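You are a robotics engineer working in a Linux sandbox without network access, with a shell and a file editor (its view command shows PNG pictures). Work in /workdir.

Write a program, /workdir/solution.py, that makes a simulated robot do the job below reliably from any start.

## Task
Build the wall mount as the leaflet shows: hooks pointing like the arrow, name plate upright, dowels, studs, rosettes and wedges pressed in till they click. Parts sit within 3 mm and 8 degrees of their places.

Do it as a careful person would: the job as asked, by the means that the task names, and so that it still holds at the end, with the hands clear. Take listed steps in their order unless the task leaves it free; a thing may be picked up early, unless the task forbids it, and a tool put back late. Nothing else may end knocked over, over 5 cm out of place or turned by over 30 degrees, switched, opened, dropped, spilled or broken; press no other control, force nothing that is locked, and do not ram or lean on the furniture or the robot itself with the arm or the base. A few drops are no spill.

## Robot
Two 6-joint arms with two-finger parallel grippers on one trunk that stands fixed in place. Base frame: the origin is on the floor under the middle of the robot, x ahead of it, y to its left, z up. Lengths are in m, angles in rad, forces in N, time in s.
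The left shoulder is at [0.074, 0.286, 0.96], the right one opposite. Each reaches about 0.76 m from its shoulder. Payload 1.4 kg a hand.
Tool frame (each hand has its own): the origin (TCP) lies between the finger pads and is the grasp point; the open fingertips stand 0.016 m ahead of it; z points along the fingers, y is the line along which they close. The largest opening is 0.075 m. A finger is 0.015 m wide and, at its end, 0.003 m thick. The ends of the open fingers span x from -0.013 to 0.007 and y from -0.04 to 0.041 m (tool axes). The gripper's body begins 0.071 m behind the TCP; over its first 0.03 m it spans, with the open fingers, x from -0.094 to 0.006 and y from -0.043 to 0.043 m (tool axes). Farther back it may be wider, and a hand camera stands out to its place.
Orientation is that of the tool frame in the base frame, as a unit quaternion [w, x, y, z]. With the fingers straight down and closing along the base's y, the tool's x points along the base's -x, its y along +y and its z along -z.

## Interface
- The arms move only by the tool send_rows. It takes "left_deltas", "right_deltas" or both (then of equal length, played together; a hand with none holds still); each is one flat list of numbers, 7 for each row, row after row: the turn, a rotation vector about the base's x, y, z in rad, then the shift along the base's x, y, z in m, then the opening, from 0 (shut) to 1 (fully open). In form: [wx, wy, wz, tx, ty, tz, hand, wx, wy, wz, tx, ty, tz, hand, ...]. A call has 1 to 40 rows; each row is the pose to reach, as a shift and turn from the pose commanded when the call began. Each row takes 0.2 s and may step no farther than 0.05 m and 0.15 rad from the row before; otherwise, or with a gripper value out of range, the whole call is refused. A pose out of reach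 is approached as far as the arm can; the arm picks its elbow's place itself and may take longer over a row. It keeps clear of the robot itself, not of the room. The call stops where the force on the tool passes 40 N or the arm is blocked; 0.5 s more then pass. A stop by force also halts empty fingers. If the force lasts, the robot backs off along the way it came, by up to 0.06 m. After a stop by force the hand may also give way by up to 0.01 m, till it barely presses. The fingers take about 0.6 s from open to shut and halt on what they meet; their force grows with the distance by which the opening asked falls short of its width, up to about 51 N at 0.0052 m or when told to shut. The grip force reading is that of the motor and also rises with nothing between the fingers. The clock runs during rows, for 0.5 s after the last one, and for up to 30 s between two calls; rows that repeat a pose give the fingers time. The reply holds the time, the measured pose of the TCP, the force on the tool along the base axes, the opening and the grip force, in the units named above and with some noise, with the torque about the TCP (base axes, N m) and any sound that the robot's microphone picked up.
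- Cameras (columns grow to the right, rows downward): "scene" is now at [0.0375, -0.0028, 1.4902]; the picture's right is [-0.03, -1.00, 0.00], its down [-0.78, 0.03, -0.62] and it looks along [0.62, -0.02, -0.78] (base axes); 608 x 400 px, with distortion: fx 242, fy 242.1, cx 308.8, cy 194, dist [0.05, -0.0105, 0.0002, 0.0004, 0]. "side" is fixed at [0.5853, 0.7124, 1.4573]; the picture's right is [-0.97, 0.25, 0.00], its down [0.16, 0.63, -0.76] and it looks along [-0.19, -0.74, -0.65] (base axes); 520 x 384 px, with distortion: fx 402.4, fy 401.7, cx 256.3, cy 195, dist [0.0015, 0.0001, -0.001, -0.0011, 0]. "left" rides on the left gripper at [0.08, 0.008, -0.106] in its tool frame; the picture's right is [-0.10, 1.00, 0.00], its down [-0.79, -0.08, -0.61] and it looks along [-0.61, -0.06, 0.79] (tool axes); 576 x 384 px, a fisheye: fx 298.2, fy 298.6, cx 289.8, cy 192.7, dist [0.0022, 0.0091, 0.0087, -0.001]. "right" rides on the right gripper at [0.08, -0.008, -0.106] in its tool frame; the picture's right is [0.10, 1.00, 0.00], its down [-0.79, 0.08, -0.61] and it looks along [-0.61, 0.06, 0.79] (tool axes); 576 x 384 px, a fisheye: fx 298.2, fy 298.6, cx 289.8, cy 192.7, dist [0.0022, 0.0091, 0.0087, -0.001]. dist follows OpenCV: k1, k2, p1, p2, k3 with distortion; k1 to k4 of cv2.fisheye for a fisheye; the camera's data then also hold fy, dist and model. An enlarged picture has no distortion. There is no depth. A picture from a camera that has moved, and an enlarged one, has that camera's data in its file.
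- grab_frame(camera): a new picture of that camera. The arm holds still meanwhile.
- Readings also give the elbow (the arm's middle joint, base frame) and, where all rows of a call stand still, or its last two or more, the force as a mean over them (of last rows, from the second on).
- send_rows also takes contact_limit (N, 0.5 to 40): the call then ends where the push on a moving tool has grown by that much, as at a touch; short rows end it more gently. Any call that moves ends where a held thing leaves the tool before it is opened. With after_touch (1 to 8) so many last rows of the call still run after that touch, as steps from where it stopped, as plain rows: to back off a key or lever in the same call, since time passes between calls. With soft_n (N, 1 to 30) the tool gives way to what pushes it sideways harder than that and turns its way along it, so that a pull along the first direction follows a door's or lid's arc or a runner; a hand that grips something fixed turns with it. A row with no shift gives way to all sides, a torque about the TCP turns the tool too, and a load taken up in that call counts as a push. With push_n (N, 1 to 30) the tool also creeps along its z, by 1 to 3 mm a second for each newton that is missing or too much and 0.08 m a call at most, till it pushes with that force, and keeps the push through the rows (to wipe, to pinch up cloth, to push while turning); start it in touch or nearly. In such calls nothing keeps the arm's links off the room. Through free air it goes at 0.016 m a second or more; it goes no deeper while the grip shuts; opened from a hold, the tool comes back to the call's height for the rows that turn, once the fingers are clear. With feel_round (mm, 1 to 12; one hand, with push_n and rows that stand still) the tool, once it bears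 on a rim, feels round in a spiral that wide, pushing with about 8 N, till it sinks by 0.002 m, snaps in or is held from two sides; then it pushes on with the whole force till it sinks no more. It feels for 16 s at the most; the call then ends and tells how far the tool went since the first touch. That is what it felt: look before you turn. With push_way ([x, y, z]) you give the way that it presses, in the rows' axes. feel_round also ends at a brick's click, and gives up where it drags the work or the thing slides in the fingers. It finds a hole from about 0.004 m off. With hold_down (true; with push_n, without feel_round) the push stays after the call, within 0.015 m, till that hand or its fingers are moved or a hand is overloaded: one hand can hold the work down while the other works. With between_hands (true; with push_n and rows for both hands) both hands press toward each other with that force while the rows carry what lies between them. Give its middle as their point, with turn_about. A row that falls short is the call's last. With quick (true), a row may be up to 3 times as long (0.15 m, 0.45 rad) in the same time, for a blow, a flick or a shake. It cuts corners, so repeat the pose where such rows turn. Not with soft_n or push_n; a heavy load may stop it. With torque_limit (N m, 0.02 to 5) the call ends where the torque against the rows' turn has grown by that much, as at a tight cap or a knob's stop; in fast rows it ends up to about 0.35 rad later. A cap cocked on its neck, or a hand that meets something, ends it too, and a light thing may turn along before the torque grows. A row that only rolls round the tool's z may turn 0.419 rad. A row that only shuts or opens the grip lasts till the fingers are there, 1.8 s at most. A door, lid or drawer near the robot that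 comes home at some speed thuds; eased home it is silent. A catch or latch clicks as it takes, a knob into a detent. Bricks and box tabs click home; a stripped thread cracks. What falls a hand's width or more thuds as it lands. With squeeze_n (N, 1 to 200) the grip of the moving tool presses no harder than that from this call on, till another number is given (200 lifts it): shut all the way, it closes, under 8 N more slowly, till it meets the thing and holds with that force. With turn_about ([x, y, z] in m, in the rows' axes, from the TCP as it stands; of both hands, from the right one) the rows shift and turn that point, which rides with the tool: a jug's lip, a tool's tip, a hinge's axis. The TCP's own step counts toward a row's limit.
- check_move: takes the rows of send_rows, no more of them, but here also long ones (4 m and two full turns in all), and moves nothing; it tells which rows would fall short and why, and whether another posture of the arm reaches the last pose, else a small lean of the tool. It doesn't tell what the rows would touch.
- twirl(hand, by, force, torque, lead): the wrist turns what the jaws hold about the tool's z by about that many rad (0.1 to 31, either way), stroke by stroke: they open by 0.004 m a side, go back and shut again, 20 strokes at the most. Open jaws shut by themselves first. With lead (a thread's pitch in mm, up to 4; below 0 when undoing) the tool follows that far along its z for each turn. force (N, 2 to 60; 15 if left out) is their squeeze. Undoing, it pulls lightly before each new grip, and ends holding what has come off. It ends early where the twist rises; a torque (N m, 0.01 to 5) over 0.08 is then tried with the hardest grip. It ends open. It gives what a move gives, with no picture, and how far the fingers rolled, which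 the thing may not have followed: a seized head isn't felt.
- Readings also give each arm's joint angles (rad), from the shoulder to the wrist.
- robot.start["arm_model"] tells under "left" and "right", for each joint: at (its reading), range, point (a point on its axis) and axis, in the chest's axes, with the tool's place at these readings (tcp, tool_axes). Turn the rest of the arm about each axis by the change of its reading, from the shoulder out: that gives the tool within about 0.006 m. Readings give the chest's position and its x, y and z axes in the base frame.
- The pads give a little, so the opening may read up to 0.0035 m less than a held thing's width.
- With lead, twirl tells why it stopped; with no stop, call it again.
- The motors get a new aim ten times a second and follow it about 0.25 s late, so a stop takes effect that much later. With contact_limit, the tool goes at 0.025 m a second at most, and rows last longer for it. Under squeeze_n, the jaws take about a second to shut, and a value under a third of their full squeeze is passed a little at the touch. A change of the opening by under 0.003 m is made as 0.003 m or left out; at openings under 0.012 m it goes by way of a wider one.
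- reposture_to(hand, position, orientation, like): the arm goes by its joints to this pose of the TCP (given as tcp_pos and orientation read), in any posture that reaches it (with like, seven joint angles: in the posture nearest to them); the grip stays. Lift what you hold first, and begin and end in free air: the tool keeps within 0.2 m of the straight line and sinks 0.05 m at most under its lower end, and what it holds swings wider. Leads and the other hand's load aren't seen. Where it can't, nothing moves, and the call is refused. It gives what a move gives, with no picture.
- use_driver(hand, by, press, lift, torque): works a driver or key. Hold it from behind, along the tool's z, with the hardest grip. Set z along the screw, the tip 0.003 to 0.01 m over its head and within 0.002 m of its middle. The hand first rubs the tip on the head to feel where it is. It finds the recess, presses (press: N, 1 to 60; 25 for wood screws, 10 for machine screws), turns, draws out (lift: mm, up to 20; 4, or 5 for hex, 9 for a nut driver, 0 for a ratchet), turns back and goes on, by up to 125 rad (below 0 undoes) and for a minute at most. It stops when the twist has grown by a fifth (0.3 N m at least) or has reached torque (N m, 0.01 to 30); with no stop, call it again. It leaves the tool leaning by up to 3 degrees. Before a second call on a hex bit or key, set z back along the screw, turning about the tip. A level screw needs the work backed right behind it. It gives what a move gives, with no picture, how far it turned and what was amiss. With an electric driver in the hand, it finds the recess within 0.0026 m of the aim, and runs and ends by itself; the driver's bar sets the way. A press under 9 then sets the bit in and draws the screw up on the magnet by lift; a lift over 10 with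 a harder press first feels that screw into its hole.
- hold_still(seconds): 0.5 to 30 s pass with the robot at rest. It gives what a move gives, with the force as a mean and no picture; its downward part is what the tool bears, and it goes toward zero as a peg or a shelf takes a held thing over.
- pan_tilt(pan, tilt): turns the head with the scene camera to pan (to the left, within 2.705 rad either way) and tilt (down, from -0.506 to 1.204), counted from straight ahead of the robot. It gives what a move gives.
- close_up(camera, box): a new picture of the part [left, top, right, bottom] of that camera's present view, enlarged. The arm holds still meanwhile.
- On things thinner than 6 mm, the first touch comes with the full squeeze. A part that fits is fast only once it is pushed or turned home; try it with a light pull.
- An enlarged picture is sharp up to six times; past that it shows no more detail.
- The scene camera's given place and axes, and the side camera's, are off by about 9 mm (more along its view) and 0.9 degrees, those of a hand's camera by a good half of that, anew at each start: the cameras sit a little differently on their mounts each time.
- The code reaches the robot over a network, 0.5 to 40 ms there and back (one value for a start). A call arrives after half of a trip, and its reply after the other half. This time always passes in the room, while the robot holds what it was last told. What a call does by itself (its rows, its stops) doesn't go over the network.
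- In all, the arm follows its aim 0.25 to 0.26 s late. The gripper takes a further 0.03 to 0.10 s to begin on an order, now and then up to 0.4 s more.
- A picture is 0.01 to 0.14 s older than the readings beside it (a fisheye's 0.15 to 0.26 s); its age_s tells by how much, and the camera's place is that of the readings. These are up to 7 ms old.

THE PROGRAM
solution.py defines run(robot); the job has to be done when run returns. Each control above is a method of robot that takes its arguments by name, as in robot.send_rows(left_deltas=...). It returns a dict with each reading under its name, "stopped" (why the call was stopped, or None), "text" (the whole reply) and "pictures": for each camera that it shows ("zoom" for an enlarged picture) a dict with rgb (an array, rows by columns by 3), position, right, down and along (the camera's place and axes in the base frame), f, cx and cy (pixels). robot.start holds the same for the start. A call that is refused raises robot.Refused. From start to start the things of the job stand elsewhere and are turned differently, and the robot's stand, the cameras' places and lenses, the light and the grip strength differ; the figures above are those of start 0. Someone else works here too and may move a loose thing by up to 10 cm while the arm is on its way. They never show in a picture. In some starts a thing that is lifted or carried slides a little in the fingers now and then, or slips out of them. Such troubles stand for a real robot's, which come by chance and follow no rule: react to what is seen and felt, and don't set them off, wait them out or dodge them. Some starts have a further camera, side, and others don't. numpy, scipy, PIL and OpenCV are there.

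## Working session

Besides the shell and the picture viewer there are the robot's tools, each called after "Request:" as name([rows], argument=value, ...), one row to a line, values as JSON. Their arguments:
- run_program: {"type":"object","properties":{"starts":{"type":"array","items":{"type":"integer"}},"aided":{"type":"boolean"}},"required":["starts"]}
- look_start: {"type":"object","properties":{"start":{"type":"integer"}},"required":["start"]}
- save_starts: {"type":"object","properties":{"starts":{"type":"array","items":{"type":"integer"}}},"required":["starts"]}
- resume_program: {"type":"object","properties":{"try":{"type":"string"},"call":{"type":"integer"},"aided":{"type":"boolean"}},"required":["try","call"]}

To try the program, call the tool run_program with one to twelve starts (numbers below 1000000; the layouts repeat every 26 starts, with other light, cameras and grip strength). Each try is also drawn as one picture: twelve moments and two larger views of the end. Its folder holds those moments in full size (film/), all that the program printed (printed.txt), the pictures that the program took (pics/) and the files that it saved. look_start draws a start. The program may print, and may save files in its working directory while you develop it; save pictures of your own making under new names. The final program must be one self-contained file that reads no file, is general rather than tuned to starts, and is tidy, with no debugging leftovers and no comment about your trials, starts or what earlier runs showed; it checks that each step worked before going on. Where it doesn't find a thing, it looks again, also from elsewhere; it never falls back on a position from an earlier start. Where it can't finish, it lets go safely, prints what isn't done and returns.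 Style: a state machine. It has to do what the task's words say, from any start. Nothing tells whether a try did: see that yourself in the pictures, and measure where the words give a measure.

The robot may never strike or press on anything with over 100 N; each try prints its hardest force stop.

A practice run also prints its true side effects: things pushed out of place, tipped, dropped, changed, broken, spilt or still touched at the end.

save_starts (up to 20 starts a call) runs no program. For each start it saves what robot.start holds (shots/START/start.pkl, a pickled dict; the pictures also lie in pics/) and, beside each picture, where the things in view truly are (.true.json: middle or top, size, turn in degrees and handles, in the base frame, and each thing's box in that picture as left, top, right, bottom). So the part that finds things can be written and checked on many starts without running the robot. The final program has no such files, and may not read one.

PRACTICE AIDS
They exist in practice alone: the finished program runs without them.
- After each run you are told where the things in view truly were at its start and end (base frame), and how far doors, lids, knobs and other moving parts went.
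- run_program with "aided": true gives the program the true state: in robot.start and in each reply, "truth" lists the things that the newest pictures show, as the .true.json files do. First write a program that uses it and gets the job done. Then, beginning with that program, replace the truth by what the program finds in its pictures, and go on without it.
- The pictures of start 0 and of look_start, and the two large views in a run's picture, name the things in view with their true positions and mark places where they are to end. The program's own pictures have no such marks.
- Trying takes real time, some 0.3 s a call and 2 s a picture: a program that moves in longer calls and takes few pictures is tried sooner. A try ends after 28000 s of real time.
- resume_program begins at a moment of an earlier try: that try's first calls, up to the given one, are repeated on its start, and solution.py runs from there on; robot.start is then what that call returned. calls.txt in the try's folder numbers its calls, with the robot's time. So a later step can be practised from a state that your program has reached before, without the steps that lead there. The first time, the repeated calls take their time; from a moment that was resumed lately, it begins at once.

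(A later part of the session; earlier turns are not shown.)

View /workdir/v/e040.png

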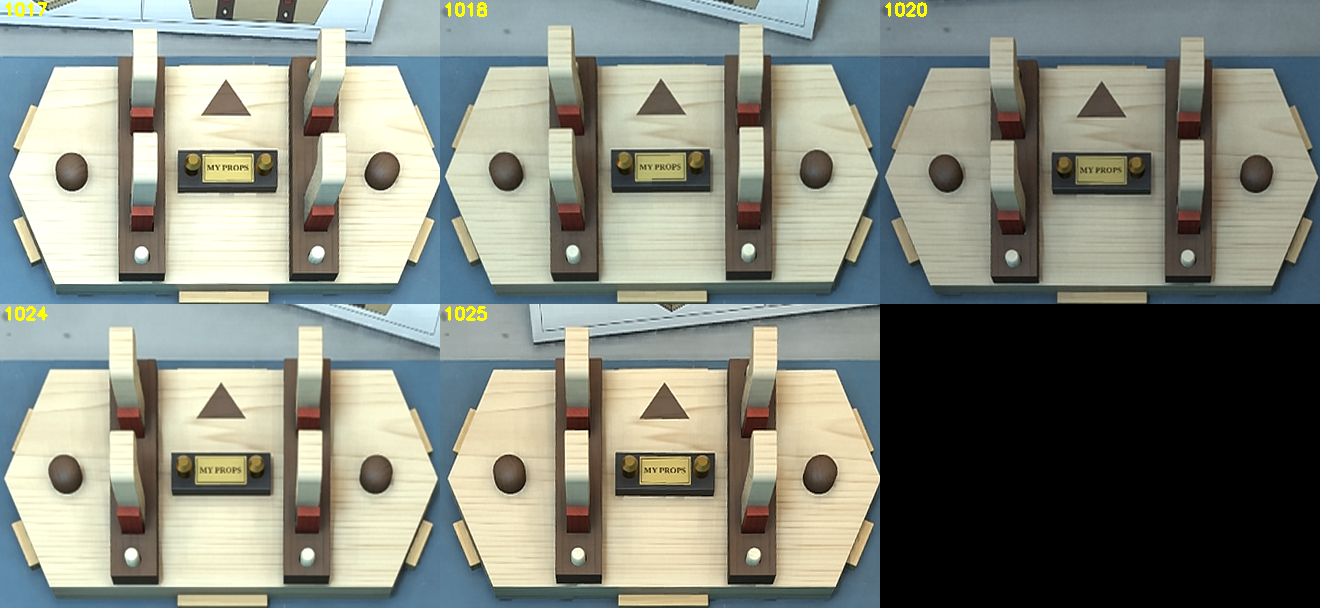

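View /workdir/v/e041.png

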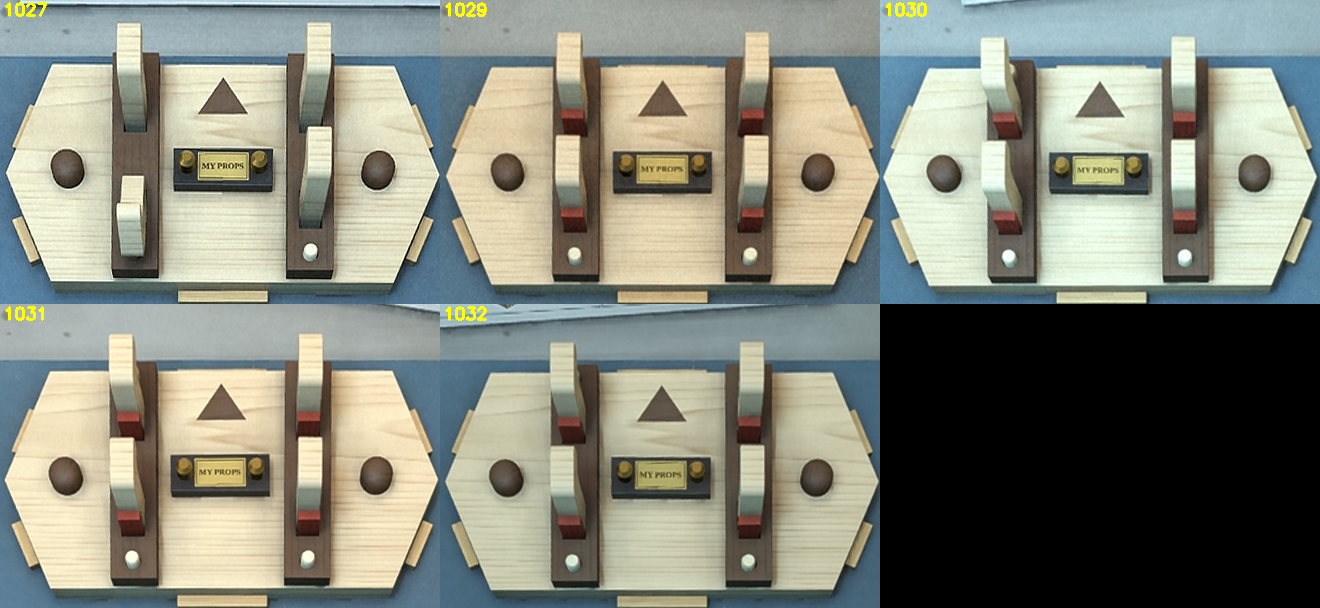

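```bash
cd /workdir && wc -l src/* solution.py && cat src/70_job.py
```

```text
    19 src/00_head.py
    99 src/05_dev.py
    65 src/10_poses.py
   191 src/20_shapes.py
   224 src/30_views.py
   101 src/40_tray.py
   123 src/42_parts.py
    61 src/43_relief.py
   100 src/45_gripper.py
   170 src/46_grips.py
   227 src/50_arms.py
   346 src/55_finding.py
   304 src/58_planning.py
   241 src/60_rig.py
   205 src/62_holding.py
   120 src/65_bench.py
   593 src/70_job.py
  3074 solution.py
  6263 total
# ---------------------------------------------------------------- the job

State = enum.Enum("State", "PREPARE SURVEY CALIBRATE PLAN SEARCH EXAMINE APPROACH GRASP CARRY ALIGN DRAW ENTER PUSH "
                           "RELEASE CHECK PRESS SHOVE RECOVER FINISH")
# Tool poses of the left hand from which its camera sees the tray: place, yaw and tilt in degrees.
CALIBRATION_POSES = [((-0.1, 0.1, 0.17), 0, 35), ((-0.08, 0.12, 0.15), -80, 10), ((-0.12, 0, 0.16), -30, 20),
                     ((-0.1, 0.25, 0.15), 60, 15), ((-0.05, 0.3, 0.14), 0, 30)]
SEARCH_POSES = [((-0.02, 0.1, 0.2), 0, 0), ((0, 0.36, 0.2), 0, 0), ((0.1, 0.3, 0.2), 0, 15),
                ((-0.1, 0.2, 0.2), -80, 0), ((-0.1, 0.45, 0.2), 60, 0)]
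# How far along the line of sight, where the camera is least sure, a part is aimed off at each try to enter.
ENTRY_OFFSETS = np.array([0, 0, 0, -0.8, 0.8, -1.6, 1.6]) * MM
# How far behind its middle, away from the hook, a wedge is pressed at each try.
WEDGE_OFFSETS = np.array([3.2, 2.2, 4.2, 1.5, 3.2, 2.2]) * MM
MOST_SETBACKS = 60


class Job:
    """The state machine. Each state is a method that returns the next state; whatever goes wrong leads to RECOVER."""

    def __init__(self, robot):
        self.rig = Rig(robot)
        self.bench = None
        self.arm = self.part = self.transfer = self.target = self.held = self.in_hand = self.intended = None
        self.drifts = []
        self.setbacks = 0.0
        self.tries = Counter()

    def run(self):
        state = State.PREPARE
        state = resumed(self, state)  # dev
        while state:
            log("==", state.name, self.part and self.part.kind.name, "%.0f s, cpu %.0f, %d MB" % (time.time() - STARTED, time.process_time(), __import__("resource").getrusage(0).ru_maxrss / 1000))  # dev
            checkpoint(self, state)  # dev
            try:
                state = getattr(self, state.name.lower())()
            except Exception as trouble:
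                self.note(f"{state.name.lower()}: {trouble}")
                if not isinstance(trouble, Trouble): log("CRASH", __import__("traceback").format_exc())  # dev
                state = None if state is State.FINISH else State.RECOVER if self.bench else State.FINISH
            if state and self.setbacks > MOST_SETBACKS + (0 if self.held is None else 5):
                state = State.FINISH

    def note(self, setback):
        print(setback)
        self.setbacks += 1

    # ------------------------------------------------------------ looking

    def look(self, pressing=False):
        held = [] if self.held is None else [(self.part.kind.shape, self.held)]
        return self.rig.look(self.arm, self.bench.things(self.part if held else None), held, pressing)

    def fingers_in(self, view):
        """The gripper's shape and pose in a view of the hand's camera."""
        return gripper_shape(round(self.arm.gap / MM)), view.pose @ inverse(self.arm.mount)

    def hiding(self, view, part):
        """What may hide a part in a view of the hand's camera: the fingers, the tray, and other parts."""
        near = [other for other in self.bench.parts if other is not part
                and np.linalg.norm(other.middle - view.eye) < np.linalg.norm(part.middle - view.eye) + 0.1]
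        return [self.fingers_in(view), (TRAY, np.eye(4)), *shapes_of(near)]

    def shows(self, view, part):
        return share_shown(view, part.kind.shape, part.pose, self.hiding(view, part)) > 0.35

    def refit(self, part, wide, earlier=()):
        """Finds a part that stands by itself anew in a view of the hand's camera. Returns whether it is there."""
        close, others = self.rig.look_closely(self.arm, wide, part), self.hiding(wide, part)
        support, T = fit_at_rest(part, close, others, earlier, self.bench.open_places())
        log("refit", part.kind.name, short(difference(T, part.pose)), support, "at", (T[:3, 3] / MM).round(1))  # dev
        snap("refit", close, [(part.kind.shape, T)], others=others)  # dev
        steady = part.seen_closely and np.less(apart(T, part.pose), (1 * MM, 1.5 * DEG)).all()
        if support < (FAIR if earlier or steady or part.place or part.kind is HOOK
                      else max(SURE - 0.06 * self.bench.doubted(part.kind), FAIR)):
            return False
        if part.place and T[2, 3] < part.place.pose[2, 3]:
            sight = wide.eye - part.middle
            T = shifted(T, sight * (part.place.pose - T)[2, 3] / max(sight[2], 0.04))
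        part.pose, part.seen_closely, part.doubtful = T, True, False
        return True

    def look_at_held(self, pressing=False):
        """Finds the part in the fingers anew, unless other parts hide it, and sets its pose. Returns the wide view."""
        if abs(self.held_width() - self.transfer.width) > 3 * MM:
            raise Trouble(f"the fingers are {self.arm.gap / MM:.1f} mm apart, which is not the part's width")
        view, part = self.look(pressing), self.part
        shape, tool, others = part.kind.shape, self.fingers_in(view)[1], self.hiding(view, part)
        part.pose = tool @ self.held
        shown = share_shown(view, shape, part.pose, others) / (share_shown(view, shape, part.pose, others[:2]) + 0.01)
        if shown < 0.48:
            log("held hidden", shown, "at", (part.pose[:3, 3] / MM).round(1))  # dev
            return view
        close = self.rig.look_closely(self.arm, view, part)
        others[0] = (gripper_shape(round(self.arm.gap / MM) + 0.8), tool)
        still = self.in_hand and keeps_still(close, self.in_hand, shape, part.pose, others[0])
        support, T = fit_in_fingers(close, shape, part.pose, tool, others, still, pressing, 0.3 * (1 - shown))
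        self.in_hand = close
        log("held", short(difference(inverse(tool) @ T, self.held)), support, shown, "still" if still else "moved", "at", (T[:3, 3] / MM).round(1), "axis", (T[:2, 2] / DEG).round(1))  # dev
        snap("held", close, [(part.kind.shape, T)], others=others)  # dev
        if support > 0.35:
            part.pose, self.held = T, inverse(tool) @ T
        elif not pressing:
            raise Trouble(f"the {part.kind.name} does not show in the fingers as it should")
        return view

    def held_width(self):
        return self.arm.gap + 1.5 * MM

    def look_from(self, arm, place, yaw, tilt):
        """Takes the arm to a pose that is given for the left hand. Returns its camera's view, or None."""
        self.take(arm)
        T = tool_pose(np.multiply(place, (1, arm.side, 1)), yaw * DEG * arm.side, tilt * DEG)
        self.rig.travel(arm, arm.within_reach(T), self.bench.relief(), FULL_GAP)
        if not arm.mount_known:
            self.rig.find_fingers(arm)
        return self.look() if arm.mount_known else None

    def take_stock(self, view, around, reach, hints=()):
        """Takes stock of the parts within that distance of a point, by a view of the hand's camera."""
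        flat = mosaic([view], *(around[:2, None] + (-reach, reach)), grain=0.5 * MM)
        self.bench.take_stock(flat, [self.fingers_in(view)], hints)

    def look_around(self, view):
        """Looks for the part in the rest of this view, since it is not where it was taken to be."""
        part, bench = self.part, self.bench
        self.note(f"The {part.kind.name} is not where it was taken to be.")
        bench.parts.remove(part)
        bench.doubts.append(part)
        bench.failures.append(self.arm.tool)
        missing = bench.missing(part.kind)
        self.take_stock(view, part.middle, 0.16, [part.middle])
        return State.PLAN if bench.missing(part.kind) < missing else State.SURVEY

    def check_guides(self, view):
        """Makes sure that the parts through and along which the held one is to go are in their places."""
        for guide in self.bench.guides_of(self.target.place):
            if self.shows(view, guide):
                T, weights = fit_pose([view], guide.kind.shape, guide.pose, likely_moves(1 * MM, 1e-5, 1e-4, 1 * DEG),
                                      self.hiding(view, guide), (4 * MM, 2 * MM, 0.8 * MM))
                log("guide", guide.kind.name, short(difference(T, guide.place.pose)), len(weights), weights.mean())  # dev
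                if weights.mean() > 0.25:
                    guide.pose = guide.pose if guide.kind is HOOK else T
                elif not self.tries[guide, self.target.place]:
                    self.tries[guide, self.target.place] += 1
                    raise Trouble(f"the {guide.kind.name} does not show in its place")

    # ------------------------------------------------------------ moving

    def take(self, arm):
        """Makes this the working arm, with the other one out of its way."""
        self.arm = arm
        for other in self.rig.arms:
            if other is not arm:
                self.rig.park(other, self.bench.relief)

    def plate_is_off(self):
        """Whether the held part is a stud for which the plate's hole lies too far beside the board's."""
        place = self.target.place
        return (self.part.kind is STUD and np.linalg.norm(self.bench.play_at(place)[:2]) > 1.3 * MM
                and self.tries["draw", place] < 5)

    def goal(self):
        """The pose in which the held part is to be let go; a stud has to pass both the plate and the board."""
        play = self.bench.play_at(self.target.place)
        if self.part.kind is STUD and not self.plate_is_off():
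            play = np.clip(0.3 * play, -0.4 * MM, 0.4 * MM)
        return nudged(self.target.pose, play)

    def over_mouth(self, height):
        """The held part's pose at that height over the one in which it begins to enter."""
        goal, place = self.goal(), self.target.place
        if place:
            return shifted(goal, place.mouth(height)[:3, 3] - self.target.pose[:3, 3])
        depth = -self.bench.relief(self.part).grown(2).clearance(apply(goal, self.part.kind.shape.skin))
        return shifted(goal, EZ * (max(depth, 0) + height))

    def allowance(self, view):
        """How far to aim beside the mouth: against the drift of tries that were blocked, and toward the wrist, from
        under which the tool swings away when a peg touches the rim."""
        part = self.part
        swing = 0.004 * ((self.arm.tool @ WRIST)[:3] - part.middle) * is_round(part.kind)
        guess = unit((part.middle - view.eye) * (1, 1, 0)) * ENTRY_OFFSETS[len(self.drifts)]
        return (guess - 0.8 * np.mean(self.drifts or [-swing / 0.8], axis=0)) * (1, 1, 0)

    def choose_release(self, places):
        """Plans anew where to let go of the part as it now lies in the fingers."""
        target = plan_release(self.transfer, self.held, places, self.bench.surroundings(self.part))
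        if target is None:
            raise Trouble(f"there is no room to put the {self.part.kind.name} down as it is held")
        self.target = target
        self.setbacks += 0.25
        log("release at", self.target.pose[:3, 3] / MM, lean(self.target.tool), bool(self.target.place))  # dev
        return State.CARRY

    def press_down(self, tool, clicks):
        for force in (17, 24, 30) if clicks else (2,):
            self.rig.bear(self.arm, tool, force)
            if self.rig.clicked:
                break

    def let_go(self, play):
        """Opens the fingers and draws them back from the part."""
        self.held = None
        self.rig.glide(self.arm, self.arm.tool @ pose(-EZ * self.transfer.retreat), wait=2,
                       opening=min((self.transfer.width + 2 * play) / FULL_GAP, 1.0))

    def set_down(self):
        """Lowers what the hand holds till it meets something, and lets it go."""
        arm = self.arm
        room = self.bench.relief(self.part).clearance(apply(arm.tool, hand_points(arm.gap)))
        self.rig.glide(arm, shifted(arm.aim, -EZ * max(room - 2 * MM, 0)), stride=3 * MM, contact_limit=8)
        self.let_go(4 * MM)

    def hover(self, arm, down, height):
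        """Brings the shut fingers to that height over a pose in which they touch a part, steering by the camera."""
        self.take(arm)
        self.intended, goal = down, shifted(down, EZ * height)
        self.rig.travel(arm, arm.raised(goal, goal[2, 3] + 0.025), self.bench.relief(), 0.0)
        self.rig.clicked = False
        self.look()
        back = arm.run_up(goal, self.bench.relief().grown(2), hand_points(0.0))
        for share in (0.8, 0.5, 0.5, 0.5):
            if self.rig.creep(arm, goal, back, contact_limit=15):
                raise Trouble(f"the fingers met something above the {self.part.kind.name}")
            self.look()
            arm.make_up(goal, share)
            log("miss", short(difference(arm.tool, goal)))  # dev
            if np.linalg.norm((arm.tool - goal)[:2, 3]) < 0.9 * MM:
                break

    def after_push(self):
        """A click tells that the part is home; without one, it takes a look."""
        if not (self.part.place.clicks and self.rig.clicked):
            return State.CHECK
        self.part.pose, self.part.home = self.part.place.pose, True
        log("placed", self.part.kind.name, "clicked")  # dev
        return State.SURVEY

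    # ------------------------------------------------------------ states

    def prepare(self):
        """Finds the tray and the leaflet with the head camera."""
        if self.bench is None:
            for arm in self.rig.arms:
                self.rig.follow(arm, [arm.parked])
        for pan, tilt in ((0.0, 1.0), (0.1, 0.9), (-0.1, 1.1)):
            self.rig.call("pan_tilt", pan=pan, tilt=tilt)
            if self.rig.find_tray():
                self.bench = Bench(self.rig.arms, find_leaflet(self.rig.head), self.bench and self.bench.parts)
                return State.SURVEY
        raise Trouble("the tray is not to be seen")

    def survey(self):
        """Takes stock of the parts with the head camera."""
        self.part = self.intended = None
        self.take(None)
        view = self.rig.overview()
        if view is None:
            self.note("The tray is not where it was seen.")
            return State.PREPARE
        self.bench.take_stock(view)
        return State.PLAN if all(arm.calibrated for arm in self.rig.arms) else State.CALIBRATE

    def calibrate(self):
        """Learns how each arm's readings err, from views of the tray."""
        for arm in self.rig.arms:
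            for lookout in CALIBRATION_POSES * 2:
                if not arm.calibrated:
                    self.look_from(arm, *lookout)
            if not arm.calibrated:
                raise Trouble(f"the {arm.hand} hand's camera does not find the tray or the fingers")
< truncated lines 291-333 >
... self.look_from(self.rig.arms[sweep % 2], *SEARCH_POSES[turn])
        self.take_stock(view, self.arm.tool[:3, 3], 0.25)
        return State.SURVEY if turn == len(SEARCH_POSES) - 1 else State.PLAN

    def examine(self):
        """Takes a hand's camera to where it sees the part well."""
        self.tries["examine", self.part] += 1
        self.setbacks += 0.25
        found = plan_look(self.part, self.rig.arms, self.bench.surroundings())
        if found is None or self.tries["examine", self.part] > 8:
            self.part.seen_closely, self.part.doubtful = True, False
            return State.PLAN
        arm, self.intended = found
        log("examine", arm.hand, lean(self.intended), self.intended[:3, 3] / MM)  # dev
        self.take(arm)
        self.rig.travel(arm, self.intended, self.bench.relief(), FULL_GAP)
        return State.CHECK

    def approach(self):
        """Comes down to the part in two steps, and finds it anew at each."""
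        arm, part, source = self.transfer.arm, self.part, self.transfer.source
        self.take(arm)
        self.intended = source.tool
        behind = inverse(source.pose) @ source.tool @ pose(-EZ * self.transfer.retreat)
        T = part.pose @ behind
        self.rig.travel(arm, arm.raised(T, T[2, 3] + 0.05), self.bench.relief(), self.transfer.width + 2 * source.play)
        view = self.look()
        if not self.shows(view, part):
            if not part.seen_closely:
                return State.EXAMINE
        elif not self.refit(part, view):
            return self.look_around(view)
        if self.bench.place_taken_by(part):
            return State.CHECK
        far, turn = apart(part.pose, source.pose)
        if far > 4 * MM or turn > 8 * DEG:
            self.setbacks += 0.25
            return State.PLAN
        T = part.pose
        if self.rig.glide(arm, T @ behind, contact_limit=20) and self.rig.creep(arm, T @ behind, contact_limit=15):
            raise Trouble("the hand met something above the part")
        near = self.look()
        if self.shows(near, part) and not self.refit(part, near, [view]):
            return self.look_around(near)
        if apart(part.pose, T)[0] > 4 * MM:
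            raise Trouble(f"the {part.kind.name} has moved")
        return State.GRASP

    def grasp(self):
        """Brings the fingers round the part, shuts them, and keeps a picture of how it lies between them."""
        arm, part = self.arm, self.part
        grip = inverse(self.transfer.source.pose) @ self.transfer.source.tool
        goal = part.pose @ grip
        for attempt in range(3):
            if self.rig.creep(arm, goal, -goal[:3, 2] * 7 * MM if attempt else None, contact_limit=15):
                raise Trouble(f"the fingers met something beside the {part.kind.name}")
            view = self.look()
            miss = apart(arm.tool, goal)[0]
            log("miss", short(difference(arm.tool, goal)))  # dev
            if miss < 1.4 * MM:
                break
            arm.make_up(goal, 0.7)
        if miss > 3 * MM:
            raise Trouble(f"the fingers stay {miss / MM:.0f} mm short of their place on the {part.kind.name}")
        self.rig.set_gap(arm, 0)
        if abs(self.held_width() - self.transfer.width) > 3 * MM:
            self.let_go(self.transfer.source.play)
            part.doubtful = True
            raise Trouble(f"the fingers did not shut on the {part.kind.name} as planned")
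        self.held, self.in_hand = pinched(inverse(arm.tool) @ part.pose, grip), self.rig.look_closely(arm, view, part)
        snap("grasp", self.in_hand, [(part.kind.shape, arm.tool @ self.held)], others=self.hiding(view, part))  # dev
        self.tries["recover"] = 0
        return State.CARRY

    def carry(self):
        """Takes the part over its target, high enough for the camera to see it past the other parts."""
        arm, relief, skin = self.arm, self.bench.relief(self.part), self.part.kind.shape.skin
        poses = shifted(self.over_mouth(14 * MM), np.outer(np.arange(4) * 15 * MM, EZ))
        tools = poses @ inverse(self.held)
        sights = [relief.openness(tool[None, :3] @ CAMERA, apply(T, skin[::7]))[0] for T, tool in zip(poses, tools)]
        best = (np.minimum(sights, 0.85) - (arm.margin(tools) < 0.05)).argmax()
        self.intended = self.target.tool
        DROP[0] = self.part.kind.name  # dev
        self.rig.travel(arm, tools[best], relief, load=apply(self.held, skin[::len(skin) // 300 + 1]),
                        leaving=[arm.raised(arm.tool, arm.tool[2, 3] + 0.022)])
        self.drifts = []
        return State.ALIGN

    def align(self):
        """Brings the part down to just over its mouth, steering by the camera."""
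        arm, part, place = self.arm, self.part, self.target.place
        height = (1.2 if place and not place.travel else 3) * MM
        relief, aimed = self.bench.relief(part).grown(2), None
        for attempt in range(8):
            view = self.look_at_held()
            far, turn = apart(self.target.pose @ inverse(self.held), self.target.tool)
            if far > 3.5 * MM or turn > 4 * DEG:
                return self.choose_release(self.bench.open_places() if place else [])
            if place and attempt < 2:
                self.check_guides(view)
            goal = shifted(self.over_mouth(height), self.allowance(view))
            miss = difference(part.pose, goal)
            log("miss", short(miss))  # dev
            if attempt and fits_mouth(part.kind, miss, (0.85 + 0.15 * attempt) * (1 if place else 2)):
                arm.lag, self.rig.clicked = difference(arm.aim, arm.tool), False
                return State.DRAW if self.plate_is_off() else State.ENTER
            if attempt:
                arm.make_up(aimed, 0.8 if attempt == 1 else 0.5)
            aimed = goal @ inverse(self.held)
            if not attempt:
                cloud = np.vstack([hand_points(arm.gap), apply(self.held, part.kind.shape.skin)])
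                back = arm.run_up(aimed, relief, cloud)
            if self.rig.creep(arm, aimed, back, contact_limit=12):
                raise Trouble(f"the hand or the {part.kind.name} met something on the way down")
        raise Trouble(f"the {part.kind.name} stays {np.linalg.norm(miss[:2]) / MM:.1f} mm off its aim")

    def draw(self):
        """Dips a stud into the plate's hole, and draws that over the hole in the board."""
        arm, place = self.arm, self.target.place
        self.tries["draw", place] += 1
        off = self.bench.play_at(place)[:3]
        dipped = shifted(arm.aim, EZ * (BOARD + 3 * MM - self.part.pose[2, 3]))
        drawn = shifted(dipped, -off - unit(off) * 0.4 * MM * self.tries["draw", place])
        log("draw", off / MM)  # dev
        self.rig.glide(arm, dipped, drawn, stride=1 * MM, contact_limit=12)
        self.rig.glide(arm, shifted(arm.aim, EZ * 0.02), stride=3 * MM)
        return State.ALIGN

    def enter(self):
        """Lowers the part gently as far as it goes without a push, and looks whether it went in."""
        arm, part, place, start = self.arm, self.part, self.target.place, self.part.pose
        rim = place.last_rim if place else self.over_mouth(0)[2, 3]
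        low = max(self.goal()[2, 3], place.pose[2, 3] + 4 * MM if place and place.clicks else -1)
        if place and not place.travel and start[2, 3] < rim + 2.5 * MM:
            return State.RELEASE
        if rim - low < 3 * MM:
            return State.PUSH
        self.rig.glide(arm, shifted(arm.aim, EZ * (low - MM - start[2, 3])), stride=1.5 * MM, contact_limit=12)
        self.look_at_held(pressing=True)
        if part.pose[2, 3] < rim - 2.2 * MM:
            far_enough = place and self.goal()[2, 3] > max(place.pose[2, 3] + MM, part.pose[2, 3] - 3 * MM)
            return State.RELEASE if far_enough else State.PUSH
        log("BLOCKED")  # dev
        self.rig.glide(arm, shifted(arm.tool, EZ * (self.over_mouth(10 * MM) - part.pose)[2, 3]), stride=3 * MM)
        self.drifts.append(np.clip((part.pose - start)[:3, 3], -MM, MM))
        if len(self.drifts) == len(ENTRY_OFFSETS):
            raise Trouble(f"the {part.kind.name} does not go in")
        return State.ALIGN

    def push(self):
        """Takes the part all the way down, harder each time until it clicks."""
        part, place, goal = self.part, self.target.place, self.goal()
        clicks, before = place and place.clicks and goal[2, 3] < place.pose[2, 3] + MM, part.pose[2, 3]
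        self.press_down(goal @ inverse(self.held), clicks)
        if not (clicks and self.rig.clicked):
            self.look_at_held(pressing=True)
            if place and not place.clicks and min(before, part.pose[2, 3]) > goal[2, 3] + 3 * MM:
                raise Trouble(f"the {part.kind.name} stops short")
        return State.RELEASE

    def release(self):
        """Lets the part go. One that has gone in without a click is still to be pressed."""
        part, place = self.part, self.target.place
        self.let_go(self.target.play)
        if part.kind is PLATE: FAKE[0] = False  # dev
        if place:
            part.place, part.pose, self.tries["press", place] = place, place.holding(part.pose), 0
            return State.PRESS if place.clicks and not self.rig.clicked else self.after_push()
        fall = self.bench.relief(part).clearance(apply(self.target.pose, part.kind.shape.skin))
        part.pose = nudged(shifted(self.target.pose, -EZ * fall * (fall > 3 * MM)),
                           difference(part.pose, self.target.pose) * (1, 1, 0, 0, 0, 1))
        return State.CHECK

    def check(self):
        """Looks how the part has come to rest. If it seems to have left its place, it gets a look from elsewhere."""
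        part, bench, untouched = self.part, self.bench, self.part.doubtful
        view = self.look()
        if not self.shows(view, part):
            bench.failures.append(self.arm.tool)
            return State.EXAMINE
        seen = self.refit(part, view)
        place = part.place or bench.place_taken_by(part)
        if seen and place and bench.stands_in(part, place):
            log("off by", short(difference(place.nearest(part.pose), place.pose)))  # dev
            part.place, part.pose = place, place.holding(part.pose)
            down = part.pose[2, 3] < place.pose[2, 3] + 1.5 * MM
            part.home = down and (not place.clicks or self.tries["press", place] >= 4)
            log("placed", part.kind.name, short(difference(part.pose, place.pose)), "home", part.home)  # dev
        elif part.place and self.tries["doubt", part] < 2 - seen:
            self.tries["doubt", part] += 1
            bench.failures.append(self.arm.tool)
            return State.EXAMINE
        elif not seen:
            return self.look_around(view)
        elif place:
            self.note(f"The {part.kind.name} is off its place.")
            part.place, part.home = None, False
        self.tries["doubt", part] = self.tries["examine", part] = 0
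        return State.PLAN if untouched or part.place and not part.home else State.SURVEY

    def press(self):
        """Presses a part home with the shut fingers; a wedge with their flat side toward its hook."""
        part, place = self.part, self.part.place
        self.tries["press", place] += 1
        proud, found = max(part.pose[2, 3] - place.pose[2, 3], 0), None
        top = apply(part.pose, EZ * part.kind.shape.corners[:, 2].max()) - EZ * proud
        if self.tries["press", place] <= len(WEDGE_OFFSETS):
            arms, surroundings = self.rig.arms, self.bench.surroundings(part)
            behind = EX * WEDGE_OFFSETS[self.tries["press", place] - 1]
            found = (plan_touch(top - behind, arms, surroundings, yaws=(-90, 90)) if part.kind is WEDGE
                     else plan_touch(top, arms, surroundings))
        if found is None:
            self.note(f"The {part.kind.name} cannot be pressed home.")
            return State.FINISH
        arm, down = found
        log("press", arm.hand, lean(down), down[:3, 3] / MM)  # dev
        self.hover(arm, down, proud + 3 * MM)
        self.press_down(down, True)
        self.rig.glide(arm, shifted(down, EZ * (proud + 0.03)))
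        return self.after_push()

    def shove(self):
        """Moves a part that no hand can take as it lies, with the shut fingers."""
        part, kind = self.part, self.bench.open_places()[0].kind
        self.note(f"No hand can take the {part.kind.name} as it lies.")
        self.tries["shove", kind] += 1
        found = plan_shove(part, self.rig.arms, self.bench.surroundings(part))
        if self.tries["shove", kind] > 12:
            return State.FINISH
        if found is None:
            part.seen_closely = False
            return State.SURVEY
        arm, down, stroke, force = found
        log("shove", arm.hand, lean(down), down[:3, 3] / MM, stroke / MM, force, "from", part.middle / MM)  # dev
        self.hover(arm, down, part.skin[:, 2].max() + 3 * MM - apply(down, EZ * TIP)[2])
        self.rig.bear(arm, down, force, stroke)
        self.rig.glide(arm, shifted(arm.tool, EZ * 0.03 - unit(stroke) * 5 * MM))
        self.bench.failures.append(down)
        part.pose, part.seen_closely, part.doubtful = shifted(part.pose, stroke - unit(stroke) * 4 * MM), False, True
        return State.SURVEY

    def recover(self):
        """Finds a safe way to be rid of what the hand holds, and goes back to looking."""
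        arm, part = self.arm, self.part
        if self.intended is not None:
            self.bench.failures.append(self.intended)
            self.intended = None
        if self.held is None:
            return State.SURVEY
        self.tries["recover"] += 1
        for guide in self.bench.guides_of(self.target.place) if self.target.place else ():
            guide.doubtful = True
        self.rig.set_gap(arm, 0)
        if arm.gap < 2 * MM:
            print(f"The {part.kind.name} has left the fingers.")
            self.held, part.pose, part.seen_closely = None, self.transfer.source.pose, False
            self.bench.failures.append(self.transfer.source.tool)
            return State.SURVEY
        self.transfer = self.transfer._replace(width=self.held_width())
        if self.tries["recover"] < 3:
            return self.choose_release([])
        self.set_down()
        part.pose, part.seen_closely = self.transfer.source.pose, False
        return State.SURVEY

    def finish(self):
        """Tells what is left undone, and takes the hands away."""
        parts = self.bench.parts if self.bench else []
        left = Counter(place.kind.name for place in PLACES if not any(p.place is place and p.home for p in parts))
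        inspect(self)  # dev
        print("Not done: " + ", ".join(f"{count} x {name}" for name, count in left.items()) if left else "Done.")
        if self.held is not None:
            self.set_down()
        if self.bench:
            self.take(None)
        return None


def run(robot):
    Job(robot).run()
```

```bash
cd /workdir && cat src/58_planning.py && cat runs/041_start1027/printed.txt
```

```text
# ---------------------------------------------------------------- planning

# From roomy to tight: the play of each open finger, the room at its side in mm, the room below it, and the cost.
ROOMS = ((7 * MM, 4, 2.5 * MM, 0.0), (4.5 * MM, 2, 1.5 * MM, 0.35), (2.5 * MM, 1, 0.7 * MM, 1.1),
         (2 * MM, 0, 0.0, 4.0))
# How unsure it is to put a part down in each of its rests for a new grip; None where that isn't done.
UNSURE = {DOWEL: (0.3, 0.5), BATTEN: (0.2, None, None), PLATE: (0.2, None, None, 1.0, 1.0), STUD: (None, 0.8, 0.8),
          ROSETTE: (0.3, 0.3, 0.6, 0.6), HOOK: (0.2, 0.3, 0.3, 0.3, None, None), WEDGE: (0.9, 0.3, 1.5, None)}

# A part is let go this far over the ground if the fingers reach below it.
DROP_HEIGHT = 6 * MM

Station = namedtuple("Station", "pose tool play place")
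Transfer = namedtuple("Transfer", "arm part width retreat source target cost")


class Surroundings:
    """The things that a hand has to keep clear of, and the tool poses at which something has gone wrong."""

    def __init__(self, relief, failures=()):
        self.relief, self.failures = relief, failures
        self.grown = [relief.grown(side) for _, side, _, _ in ROOMS]

    def room(self, tools, widths, retreats):
        """For each tool pose, the first of ROOMS that it has, also on its way back; len(ROOMS) if none."""
        def clear(chosen, k, points, shares):
            for share in shares:
                poses = (tools[chosen] @ pose(np.outer(retreats[chosen], -EZ * share))).astype(np.float32)
                chosen = chosen[self.grown[k].clearance(apply(poses, points)) > ROOMS[k][2]]
            return chosen

        found = np.full(len(tools), len(ROOMS))
        for width in np.unique(widths):
            chosen = np.flatnonzero((widths == width) & (self.grown[0].clearance(wrist_points(tools)) > 0))
            for k in reversed(range(len(ROOMS))):
                gap = round((width + 2 * ROOMS[k][0]) / MM)
                chosen = clear(chosen, k, finger_points(gap, round(width / MM)), (0, 0.5, 1))
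                if k >= 2:
                    chosen = clear(chosen, 0 if k == 2 else k, body_points(gap + (6 if k == 2 else 0)), (0, 1))
                found[chosen] = k
        return found

    def drawbacks(self, tools, points):
        """What it costs at each tool pose that the camera doesn't see these points, that it is too low to see the
        tray well, or that the pose has failed before."""
        eyes = tools[:, :3] @ CAMERA
        costs = 1 - self.relief.openness(eyes, points[::len(points) // 9 + 1]) + 25 * np.maximum(0.06 - eyes[:, 2], 0)
        for failure in self.failures:
            near = np.flatnonzero(np.linalg.norm(tools[:, :3, 3] - failure[:3, 3], axis=1) < 0.03)
            if len(near):
                far, turn = apart(tools[near], failure)
                costs[near] += 1.5 * np.exp(-(far / 0.015) ** 2 - (turn / 0.3) ** 2)
        return costs

    def free_spots(self, radius, count, highest):
        """Level spots up to that height with that much room around them, roomiest first, as (x, y, z)."""
        heights = self.relief.heights[::2, ::2]
        level = (cv2.dilate(heights, None) - cv2.erode(heights, None) < MM) & (heights < highest + MM)
        x, y = np.moveaxis(np.moveaxis(np.indices(heights.shape), 0, -1) * 2 * MM + Relief.CORNER, -1, 0)
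        level &= (x > MAT[0]) & (x < MAT[1]) & (np.abs(y) < MAT[2] + 0.1)
        room = cv2.distanceTransform(level.astype(np.uint8), cv2.DIST_L2, 3) * 2 * MM
        merit = np.where(room > radius, np.minimum(room, radius + 0.02) - 0.04 * np.hypot(x + 0.1, y) + 1, 0)
        spots = []
        while len(spots) < count and merit.max() > 0:
            best = np.unravel_index(merit.argmax(), merit.shape)
            spots.append((x[best], y[best], heights[best]))
            merit[np.hypot(x - x[best], y - y[best]) < 0.06] = 0
        return spots


def strain(arm, tools):
    """The cost of each tool pose for an arm: infinite out of reach, and rising toward the joints' limits."""
    margin, at_best = arm.margins(tools)
    costs = np.interp(margin, (-0.21, 0.06, 0.18, 0.28, 0.4), (5.5, 0.96, 0.15, 0.045, 0))
    return np.where(at_best > 0.06, costs, np.inf)


class Stop:
    """A pose of a part, with what it costs each arm to hold it there in each grip."""

    def __init__(self, kind, grips, T, arms, toll=0.0, place=None, rise=0.02, floor=TABLE):
        poses = alike(kind, T)
        self.kind, self.pose, self.toll, self.place, self.grips = kind, T, toll, place, grips
        up = poses[:, 2, :3]
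        level = (np.abs(up @ grips.poses[:, :3, 1].T) < 0.52) & (up @ grips.poses[:, :3, 2].T < -0.4)
        which, self.grip = np.nonzero(level)
        self.poses = poses[which]
        self.tools = self.poses @ grips.poses[self.grip]
        self.keep((self.tools[:, 2, :3] @ GRIPPER_CORNERS.T).min(1) + self.tools[:, 2, 3] > floor + 0.7 * MM)
        self.costs = np.array([np.maximum(strain(arm, self.tools), strain(arm, shifted(self.tools, EZ * rise)))
                               for arm in arms]) + 0.3 * (1 - self.tools[:, 2, 2] ** 2) * (2 if place else 1)
        self.rooms = None
        self.tabulate()

    def keep(self, chosen):
        self.grip, self.poses, self.tools = self.grip[chosen], self.poses[chosen], self.tools[chosen]

    def tabulate(self):
        reached = np.isfinite(self.costs).any(0)
        self.keep(reached)
        self.costs = self.costs[:, reached]
        self.rooms = None if self.rooms is None else self.rooms[reached]
        self.table = np.full((len(self.costs), len(self.grips.poses)), np.inf, np.float32)
        for row, costs in zip(self.table, self.costs):
            np.minimum.at(row, self.grip, costs)

    def check(self, surroundings):
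        """Adds what the things around cost; until then, the costs are hopeful."""
        self.rooms = surroundings.room(self.tools, self.grips.widths[self.grip], self.grips.retreats[self.grip])
        self.costs = self.costs + np.array([room[3] for room in ROOMS] + [np.inf])[self.rooms]
        self.tabulate()
        self.costs += 0.6 * surroundings.drawbacks(self.tools, apply(self.pose, self.kind.shape.skin))
        self.tabulate()

    def station(self, arm_index, grip):
        best = np.where(self.grip == grip, self.costs[arm_index], np.inf).argmin()
        return Station(self.poses[best], self.tools[best], ROOMS[self.rooms[best]][0], self.place)


def stops_between(kind, grips, arms, surroundings, on_board=True, drop=0.0):
    """The poses in which a part may be let go, so far over the ground, to be taken anew; a pale one would hardly
    show on the board."""
    highest = BOARD if on_board and kind.colour != "pale" else 0
    stops = [Stop(kind, grips, T, arms, 0.4, floor=T[2, 3]) for T in kind.seats
             if surroundings.relief.clearance(apply(T, kind.shape.skin)) > -MM]
    for rest, toll in zip(kind.rests, UNSURE[kind]):
        if toll is not None:
            radius = np.linalg.norm(apply(rest.pose, kind.shape.corners)[:, :2], axis=1).max()
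            for spot in surroundings.free_spots(min(radius, 0.045) + 8 * MM, 12, highest):
                for yaw in np.arange(0, max(rest.period, 0.1) - 0.01, np.pi / 6):
                    T = flat_pose(*spot, yaw) @ rest.pose
                    if surroundings.grown[0].clearance(apply(T, kind.shape.skin)) > -MM:
                        stops.append(Stop(kind, grips, shifted(T, EZ * drop), arms, toll, floor=spot[2]))
    return stops


def stops_at(places, grips, arms):
    """The poses in which a part may be let go at these places; short of home, it has to be pressed afterwards."""
    return [Stop(place.kind, grips, shifted(place.pose, EZ * short), arms, 0.8 * (short > 0) + short * 90, place,
                 place.travel + 5 * MM - short)
            for place in places for short in np.arange(0, place.travel - 4 * MM if place.clicks else MM, 3 * MM)]


def cheapest_route(start, stops, goals, surroundings, most):
    """The cost and the legs (arm's index, grip, stop, next stop) of the best way to a goal in so many legs at most."""
    weakness, nodes = start.grips.weakness + 1, [start, *stops, *goals]
    tolls = np.array([node.toll for node in nodes], np.float32)
    tables = np.array([node.table for node in nodes]).reshape(len(nodes), -1)
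    while True:
        left = np.where(np.arange(len(nodes)) > len(stops), tolls, np.inf)
        choices = []
        for _ in range(most):
            ahead = np.flatnonzero(np.isfinite(left))
            onward = tables[ahead] + left[ahead, None]
            totals = tables + (onward.min(0, initial=np.inf) + np.tile(weakness, 2)).astype(np.float32)
            choices.append((totals.argmin(1), ahead[onward.argmin(0)] if len(ahead) else None))
            left = np.where(np.arange(len(nodes)) > len(stops), tolls, totals.min(1) + tolls)
        if not np.isfinite(left[0]):
            return np.inf, []
        legs, visited = [], [0]
        for holds, targets in reversed(choices):
            if visited[-1] <= len(stops):
                hold = holds[visited[-1]]
                legs.append((*divmod(hold, len(weakness)), nodes[visited[-1]], nodes[targets[hold]]))
                visited.append(targets[hold])
        unchecked = [k for k in set(visited) if nodes[k].rooms is None]
        if not unchecked:
            return left[0], legs
        for k in unchecked:
            nodes[k].check(surroundings)
            tables[k] = nodes[k].table.ravel()


def plan_transfer(part, places, arms, surroundings, most):
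    """The first leg of the best way to bring a part to one of the places, or off the board if none are given."""
    kind, grips, sunk = part.kind, grips_of(part.kind), -surroundings.relief.grown(-1).clearance(part.skin)
    if kind in (BATTEN, PLATE) and not lies_level(part):
        grips = also_askew(grips)
    start = Stop(kind, grips, shifted(part.pose, EZ * sunk * (MM < sunk < 3.5 * MM)), arms)
    start.check(surroundings)
    if not len(start.tools):
        return None
    stops = stops_between(kind, grips, arms, surroundings) if most > 1 and places else []
    goals = stops_at(places, grips, arms) if places else stops_between(kind, grips, arms, surroundings, on_board=False)
    cost, legs = cheapest_route(start, stops, goals, surroundings, most)
    if not legs and most > 1 and not lies_level(part):
        goals = stops_between(kind, grips, arms, surroundings, on_board=False, drop=DROP_HEIGHT)
        cost, legs = cheapest_route(start, [], goals, surroundings, 1)
        cost += 9
    if not legs:
        return None
    log("route", kind.name, cost, [(int(a), (t.pose[:3, 3] / MM).round().tolist(), round(float(t.pose[2, 2]), 1)) for a, _, _, t in legs])  # dev
    arm, grip, source, target = legs[0]
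    return Transfer(arms[arm], part, grips.widths[grip], grips.retreats[grip],
                    source.station(arm, grip), target.station(arm, grip), cost)


def plan_release(transfer, held, places, surroundings):
    """Where to let go of a part that lies in the tool frame at held: at one of the places, else on a free spot."""
    kind, arms = transfer.part.kind, [transfer.arm]
    grips = SimpleNamespace(poses=inverse(held)[None], widths=np.array([transfer.width]),
                            retreats=np.array([transfer.retreat]))
    for drop in (None, 0.0, DROP_HEIGHT):
        stops = (stops_at(places, grips, arms) if drop is None
                 else stops_between(kind, grips, arms, surroundings, drop=drop))
        stops = [stop for stop in stops if len(stop.tools)]
        for stop in stops:
            stop.check(surroundings)
        best = min(stops, key=lambda stop: stop.toll + stop.table.min(), default=None)
        if best and len(best.tools):
            return best.station(0, 0)
    return None


def cheapest_pose(arms, tools, costs):
    """The arm and the tool pose with the least of these costs; None if all are infinite."""
    arm, best = np.unravel_index(costs.argmin(), costs.shape)
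    return (arms[arm], tools[best]) if np.isfinite(costs[arm, best]) else None


def plan_look(part, arms, surroundings):
    """The arm and the tool pose from which its camera sees a part best; None if there is none."""
    yaws, tilts, backs = box_corners(np.arange(-150, 151, 15) * DEG, np.arange(-20, 61, 10) * DEG,
                                     (0.075, 0.11, 0.15)).T
    tools = np.array([tool_pose(part.middle, yaw, tilt) @ pose((-0.015, 0, -back))
                      for yaw, tilt, back in zip(yaws, tilts, backs)])
    costs = np.array([strain(arm, tools) for arm in arms]) + tilts ** 2 + 6 * backs
    clear = np.minimum(*map(surroundings.grown[0].clearance,
                            (apply(tools, hand_points(FULL_GAP)), wrist_points(tools))))
    costs += 2 * surroundings.drawbacks(tools, part.skin)
    return cheapest_pose(arms, tools, np.where(clear > 0.015, costs, np.inf))


@functools.lru_cache(maxsize=None)
def touching_poses(yaws):
    """Tool poses in which the shut fingers have their lowest spot at the origin."""
    tools = []
    for yaw, tilt, lean in itertools.product(yaws, range(-30, 56, 5), range(-45, 46, 5)):
        T = tool_pose((0, 0, 0), yaw * DEG, tilt * DEG) @ pose(R=rotation(EX * lean * DEG))
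        if T[2, 2] < -0.55:
            corners = apply(T, box_corners((FINGER[0, 1], FINGER_EDGE), (-3 * MM, 3 * MM), [TIP]))
            lowness = np.exp((corners[:, 2].min() - corners[:, 2]) / MM)
            tools.append(shifted(T, -np.average(corners, 0, lowness)))
    return np.array(tools)


def plan_touch(spot, arms, surroundings, yaws=range(-150, 151, 15), stroke=np.zeros(3), beside=None):
    """The arm and the tool pose with which the shut fingers touch a spot and can go on by the stroke; None if none can.

    Beside is the relief of a thing that they have to come down past.
    """
    tools = shifted(touching_poses(yaws), spot)
    shifts = np.linspace(0, stroke, 4 if stroke.any() else 1)
    costs = np.array([np.max([strain(arm, shifted(tools, by)) for by in (*shifts, EZ * 0.02)], axis=0) for arm in arms])
    fingers, body = finger_points(0, 0), body_points(0)
    keep = np.isfinite(costs).any(0) & (beside is None or beside.clearance(apply(tools, fingers)) > 0)
    tools, costs = tools[keep], costs[:, keep]
    if not keep.any():
        return None
    costs += 2 * (1 - tools[:, 2, 2] ** 2) + 0.1 * (tools[:, 0, 0] + 1)
    costs += 0.3 * surroundings.drawbacks(tools, spot[None])
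    ways = [shifted(tools, by).astype(np.float32) for by in shifts]
    bodies = [surroundings.grown[0].clearance(apply(way, body)) for way in ways]
    tolls = np.full(len(tools), np.inf)
    for grown, (_, _, below, toll) in reversed(list(zip(surroundings.grown, ROOMS))):
        tolls[np.min(bodies + [grown.clearance(apply(way, fingers)) for way in ways], axis=0) > below] = toll
    return cheapest_pose(arms, tools, costs + tolls)


def plan_shove(part, arms, surroundings):
    """The arm, the tool pose, the stroke and the downward force with which the shut fingers move a part to where it is
    easier to take; None if they can't. They push it from the side where there is room, else they draw it by its top."""
    kind, skin, relief = part.kind, part.skin, surroundings.relief
    low, high = skin[:, 2].min(), skin[:, 2].max()
    crowding = Relief(cv2.GaussianBlur(np.maximum(relief.heights - np.float32(low), 0), (0, 0), 25))

    def cost(stroke):
        T = shifted(part.pose, stroke - EZ * max(relief.clearance(skin + stroke), 0))
        end, stop = part.middle + stroke, Stop(kind, grips_of(kind), T, arms)
        stop.check(surroundings)
        remoteness = np.abs(end[:2] - (-0.12, 0)) @ (16, 8)
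        return min(stop.table.min(), 4) + 100 * (crowding.at(end) + overhang(kind, T, relief)) + remoteness

    least = min(relief.clearance(skin), 0) - 1.5 * MM
    strokes = sorted((stroke for length in (0.015, 0.035, 0.06) for stroke in drum(0, 0, length, [0])
                      if relief.clearance(skin + np.linspace(stroke / 12, stroke, 12)[:, None]).min() > least
                      and part.middle[0] + stroke[0] > min(MAT[0] + 0.03, part.middle[0] - MM)), key=cost)
    beside = Relief().plus(shapes_of([part])).grown(2)
    for stroke, gap in itertools.product(strokes[:20], (7 * MM, 14 * MM)):
        way, offsets = unit(stroke), (skin - part.middle) * (1, 1, 0)
        back = gap - (offsets @ way)[np.abs(offsets @ np.cross(EZ, way)) < 5 * MM].min()
        spot = part.middle - way * back
        spot[2] = max(surroundings.grown[2].at(spot) + 2.6 * MM, low + 2.6 * MM, high - 8 * MM)
        tried = any(np.linalg.norm(apply(T, EZ * TIP) - spot) < 0.012 for T in surroundings.failures)
        if spot[2] < high - 2 * MM and not tried:
            found = plan_touch(spot, arms, surroundings, stroke=stroke + way * (gap - 3 * MM), beside=beside)
            if found:
                return *found, stroke + way * (gap - 3 * MM), 0
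    top = skin[(skin[:, 2] - np.linalg.norm((skin - part.middle)[:, :2], axis=1)).argmax()]
    for stroke in strokes[:4]:
        found = plan_touch(top, arms, surroundings, stroke=stroke)
        if found:
            return *found, stroke, 6
    return None
carry: the left hand did not get through: stopped in row 6 (left hand): the held thing left the tool; the commanded pose is now the measured one
The batten has left the fingers.
carry: the right hand did not get through: stopped in row 8 (right hand): the held thing left the tool; the commanded pose is now the measured one
The batten has left the fingers.
grasp: the fingers met something beside the hook
grasp: the fingers stay 4 mm short of their place on the hook
align: the hand or the hook met something on the way down
align: the hand or the hook met something on the way down
align: the hand or the hook met something on the way down
The hook is not where it was taken to be.
align: there is no room to put the hook down as it is held
recover: there is no room to put the hook down as it is held
recover: there is no room to put the hook down as it is held
The hook is not where it was taken to be.
The hook is not where it was taken to be.
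The hook is not where it was taken to be.
The hook is not where it was taken to be.
grasp: the fingers did not shut on the hook as planned
The hook is not where it was taken to be.
No loose hook is to be seen.
Not done: 1 x hook, 4 x wedge
```

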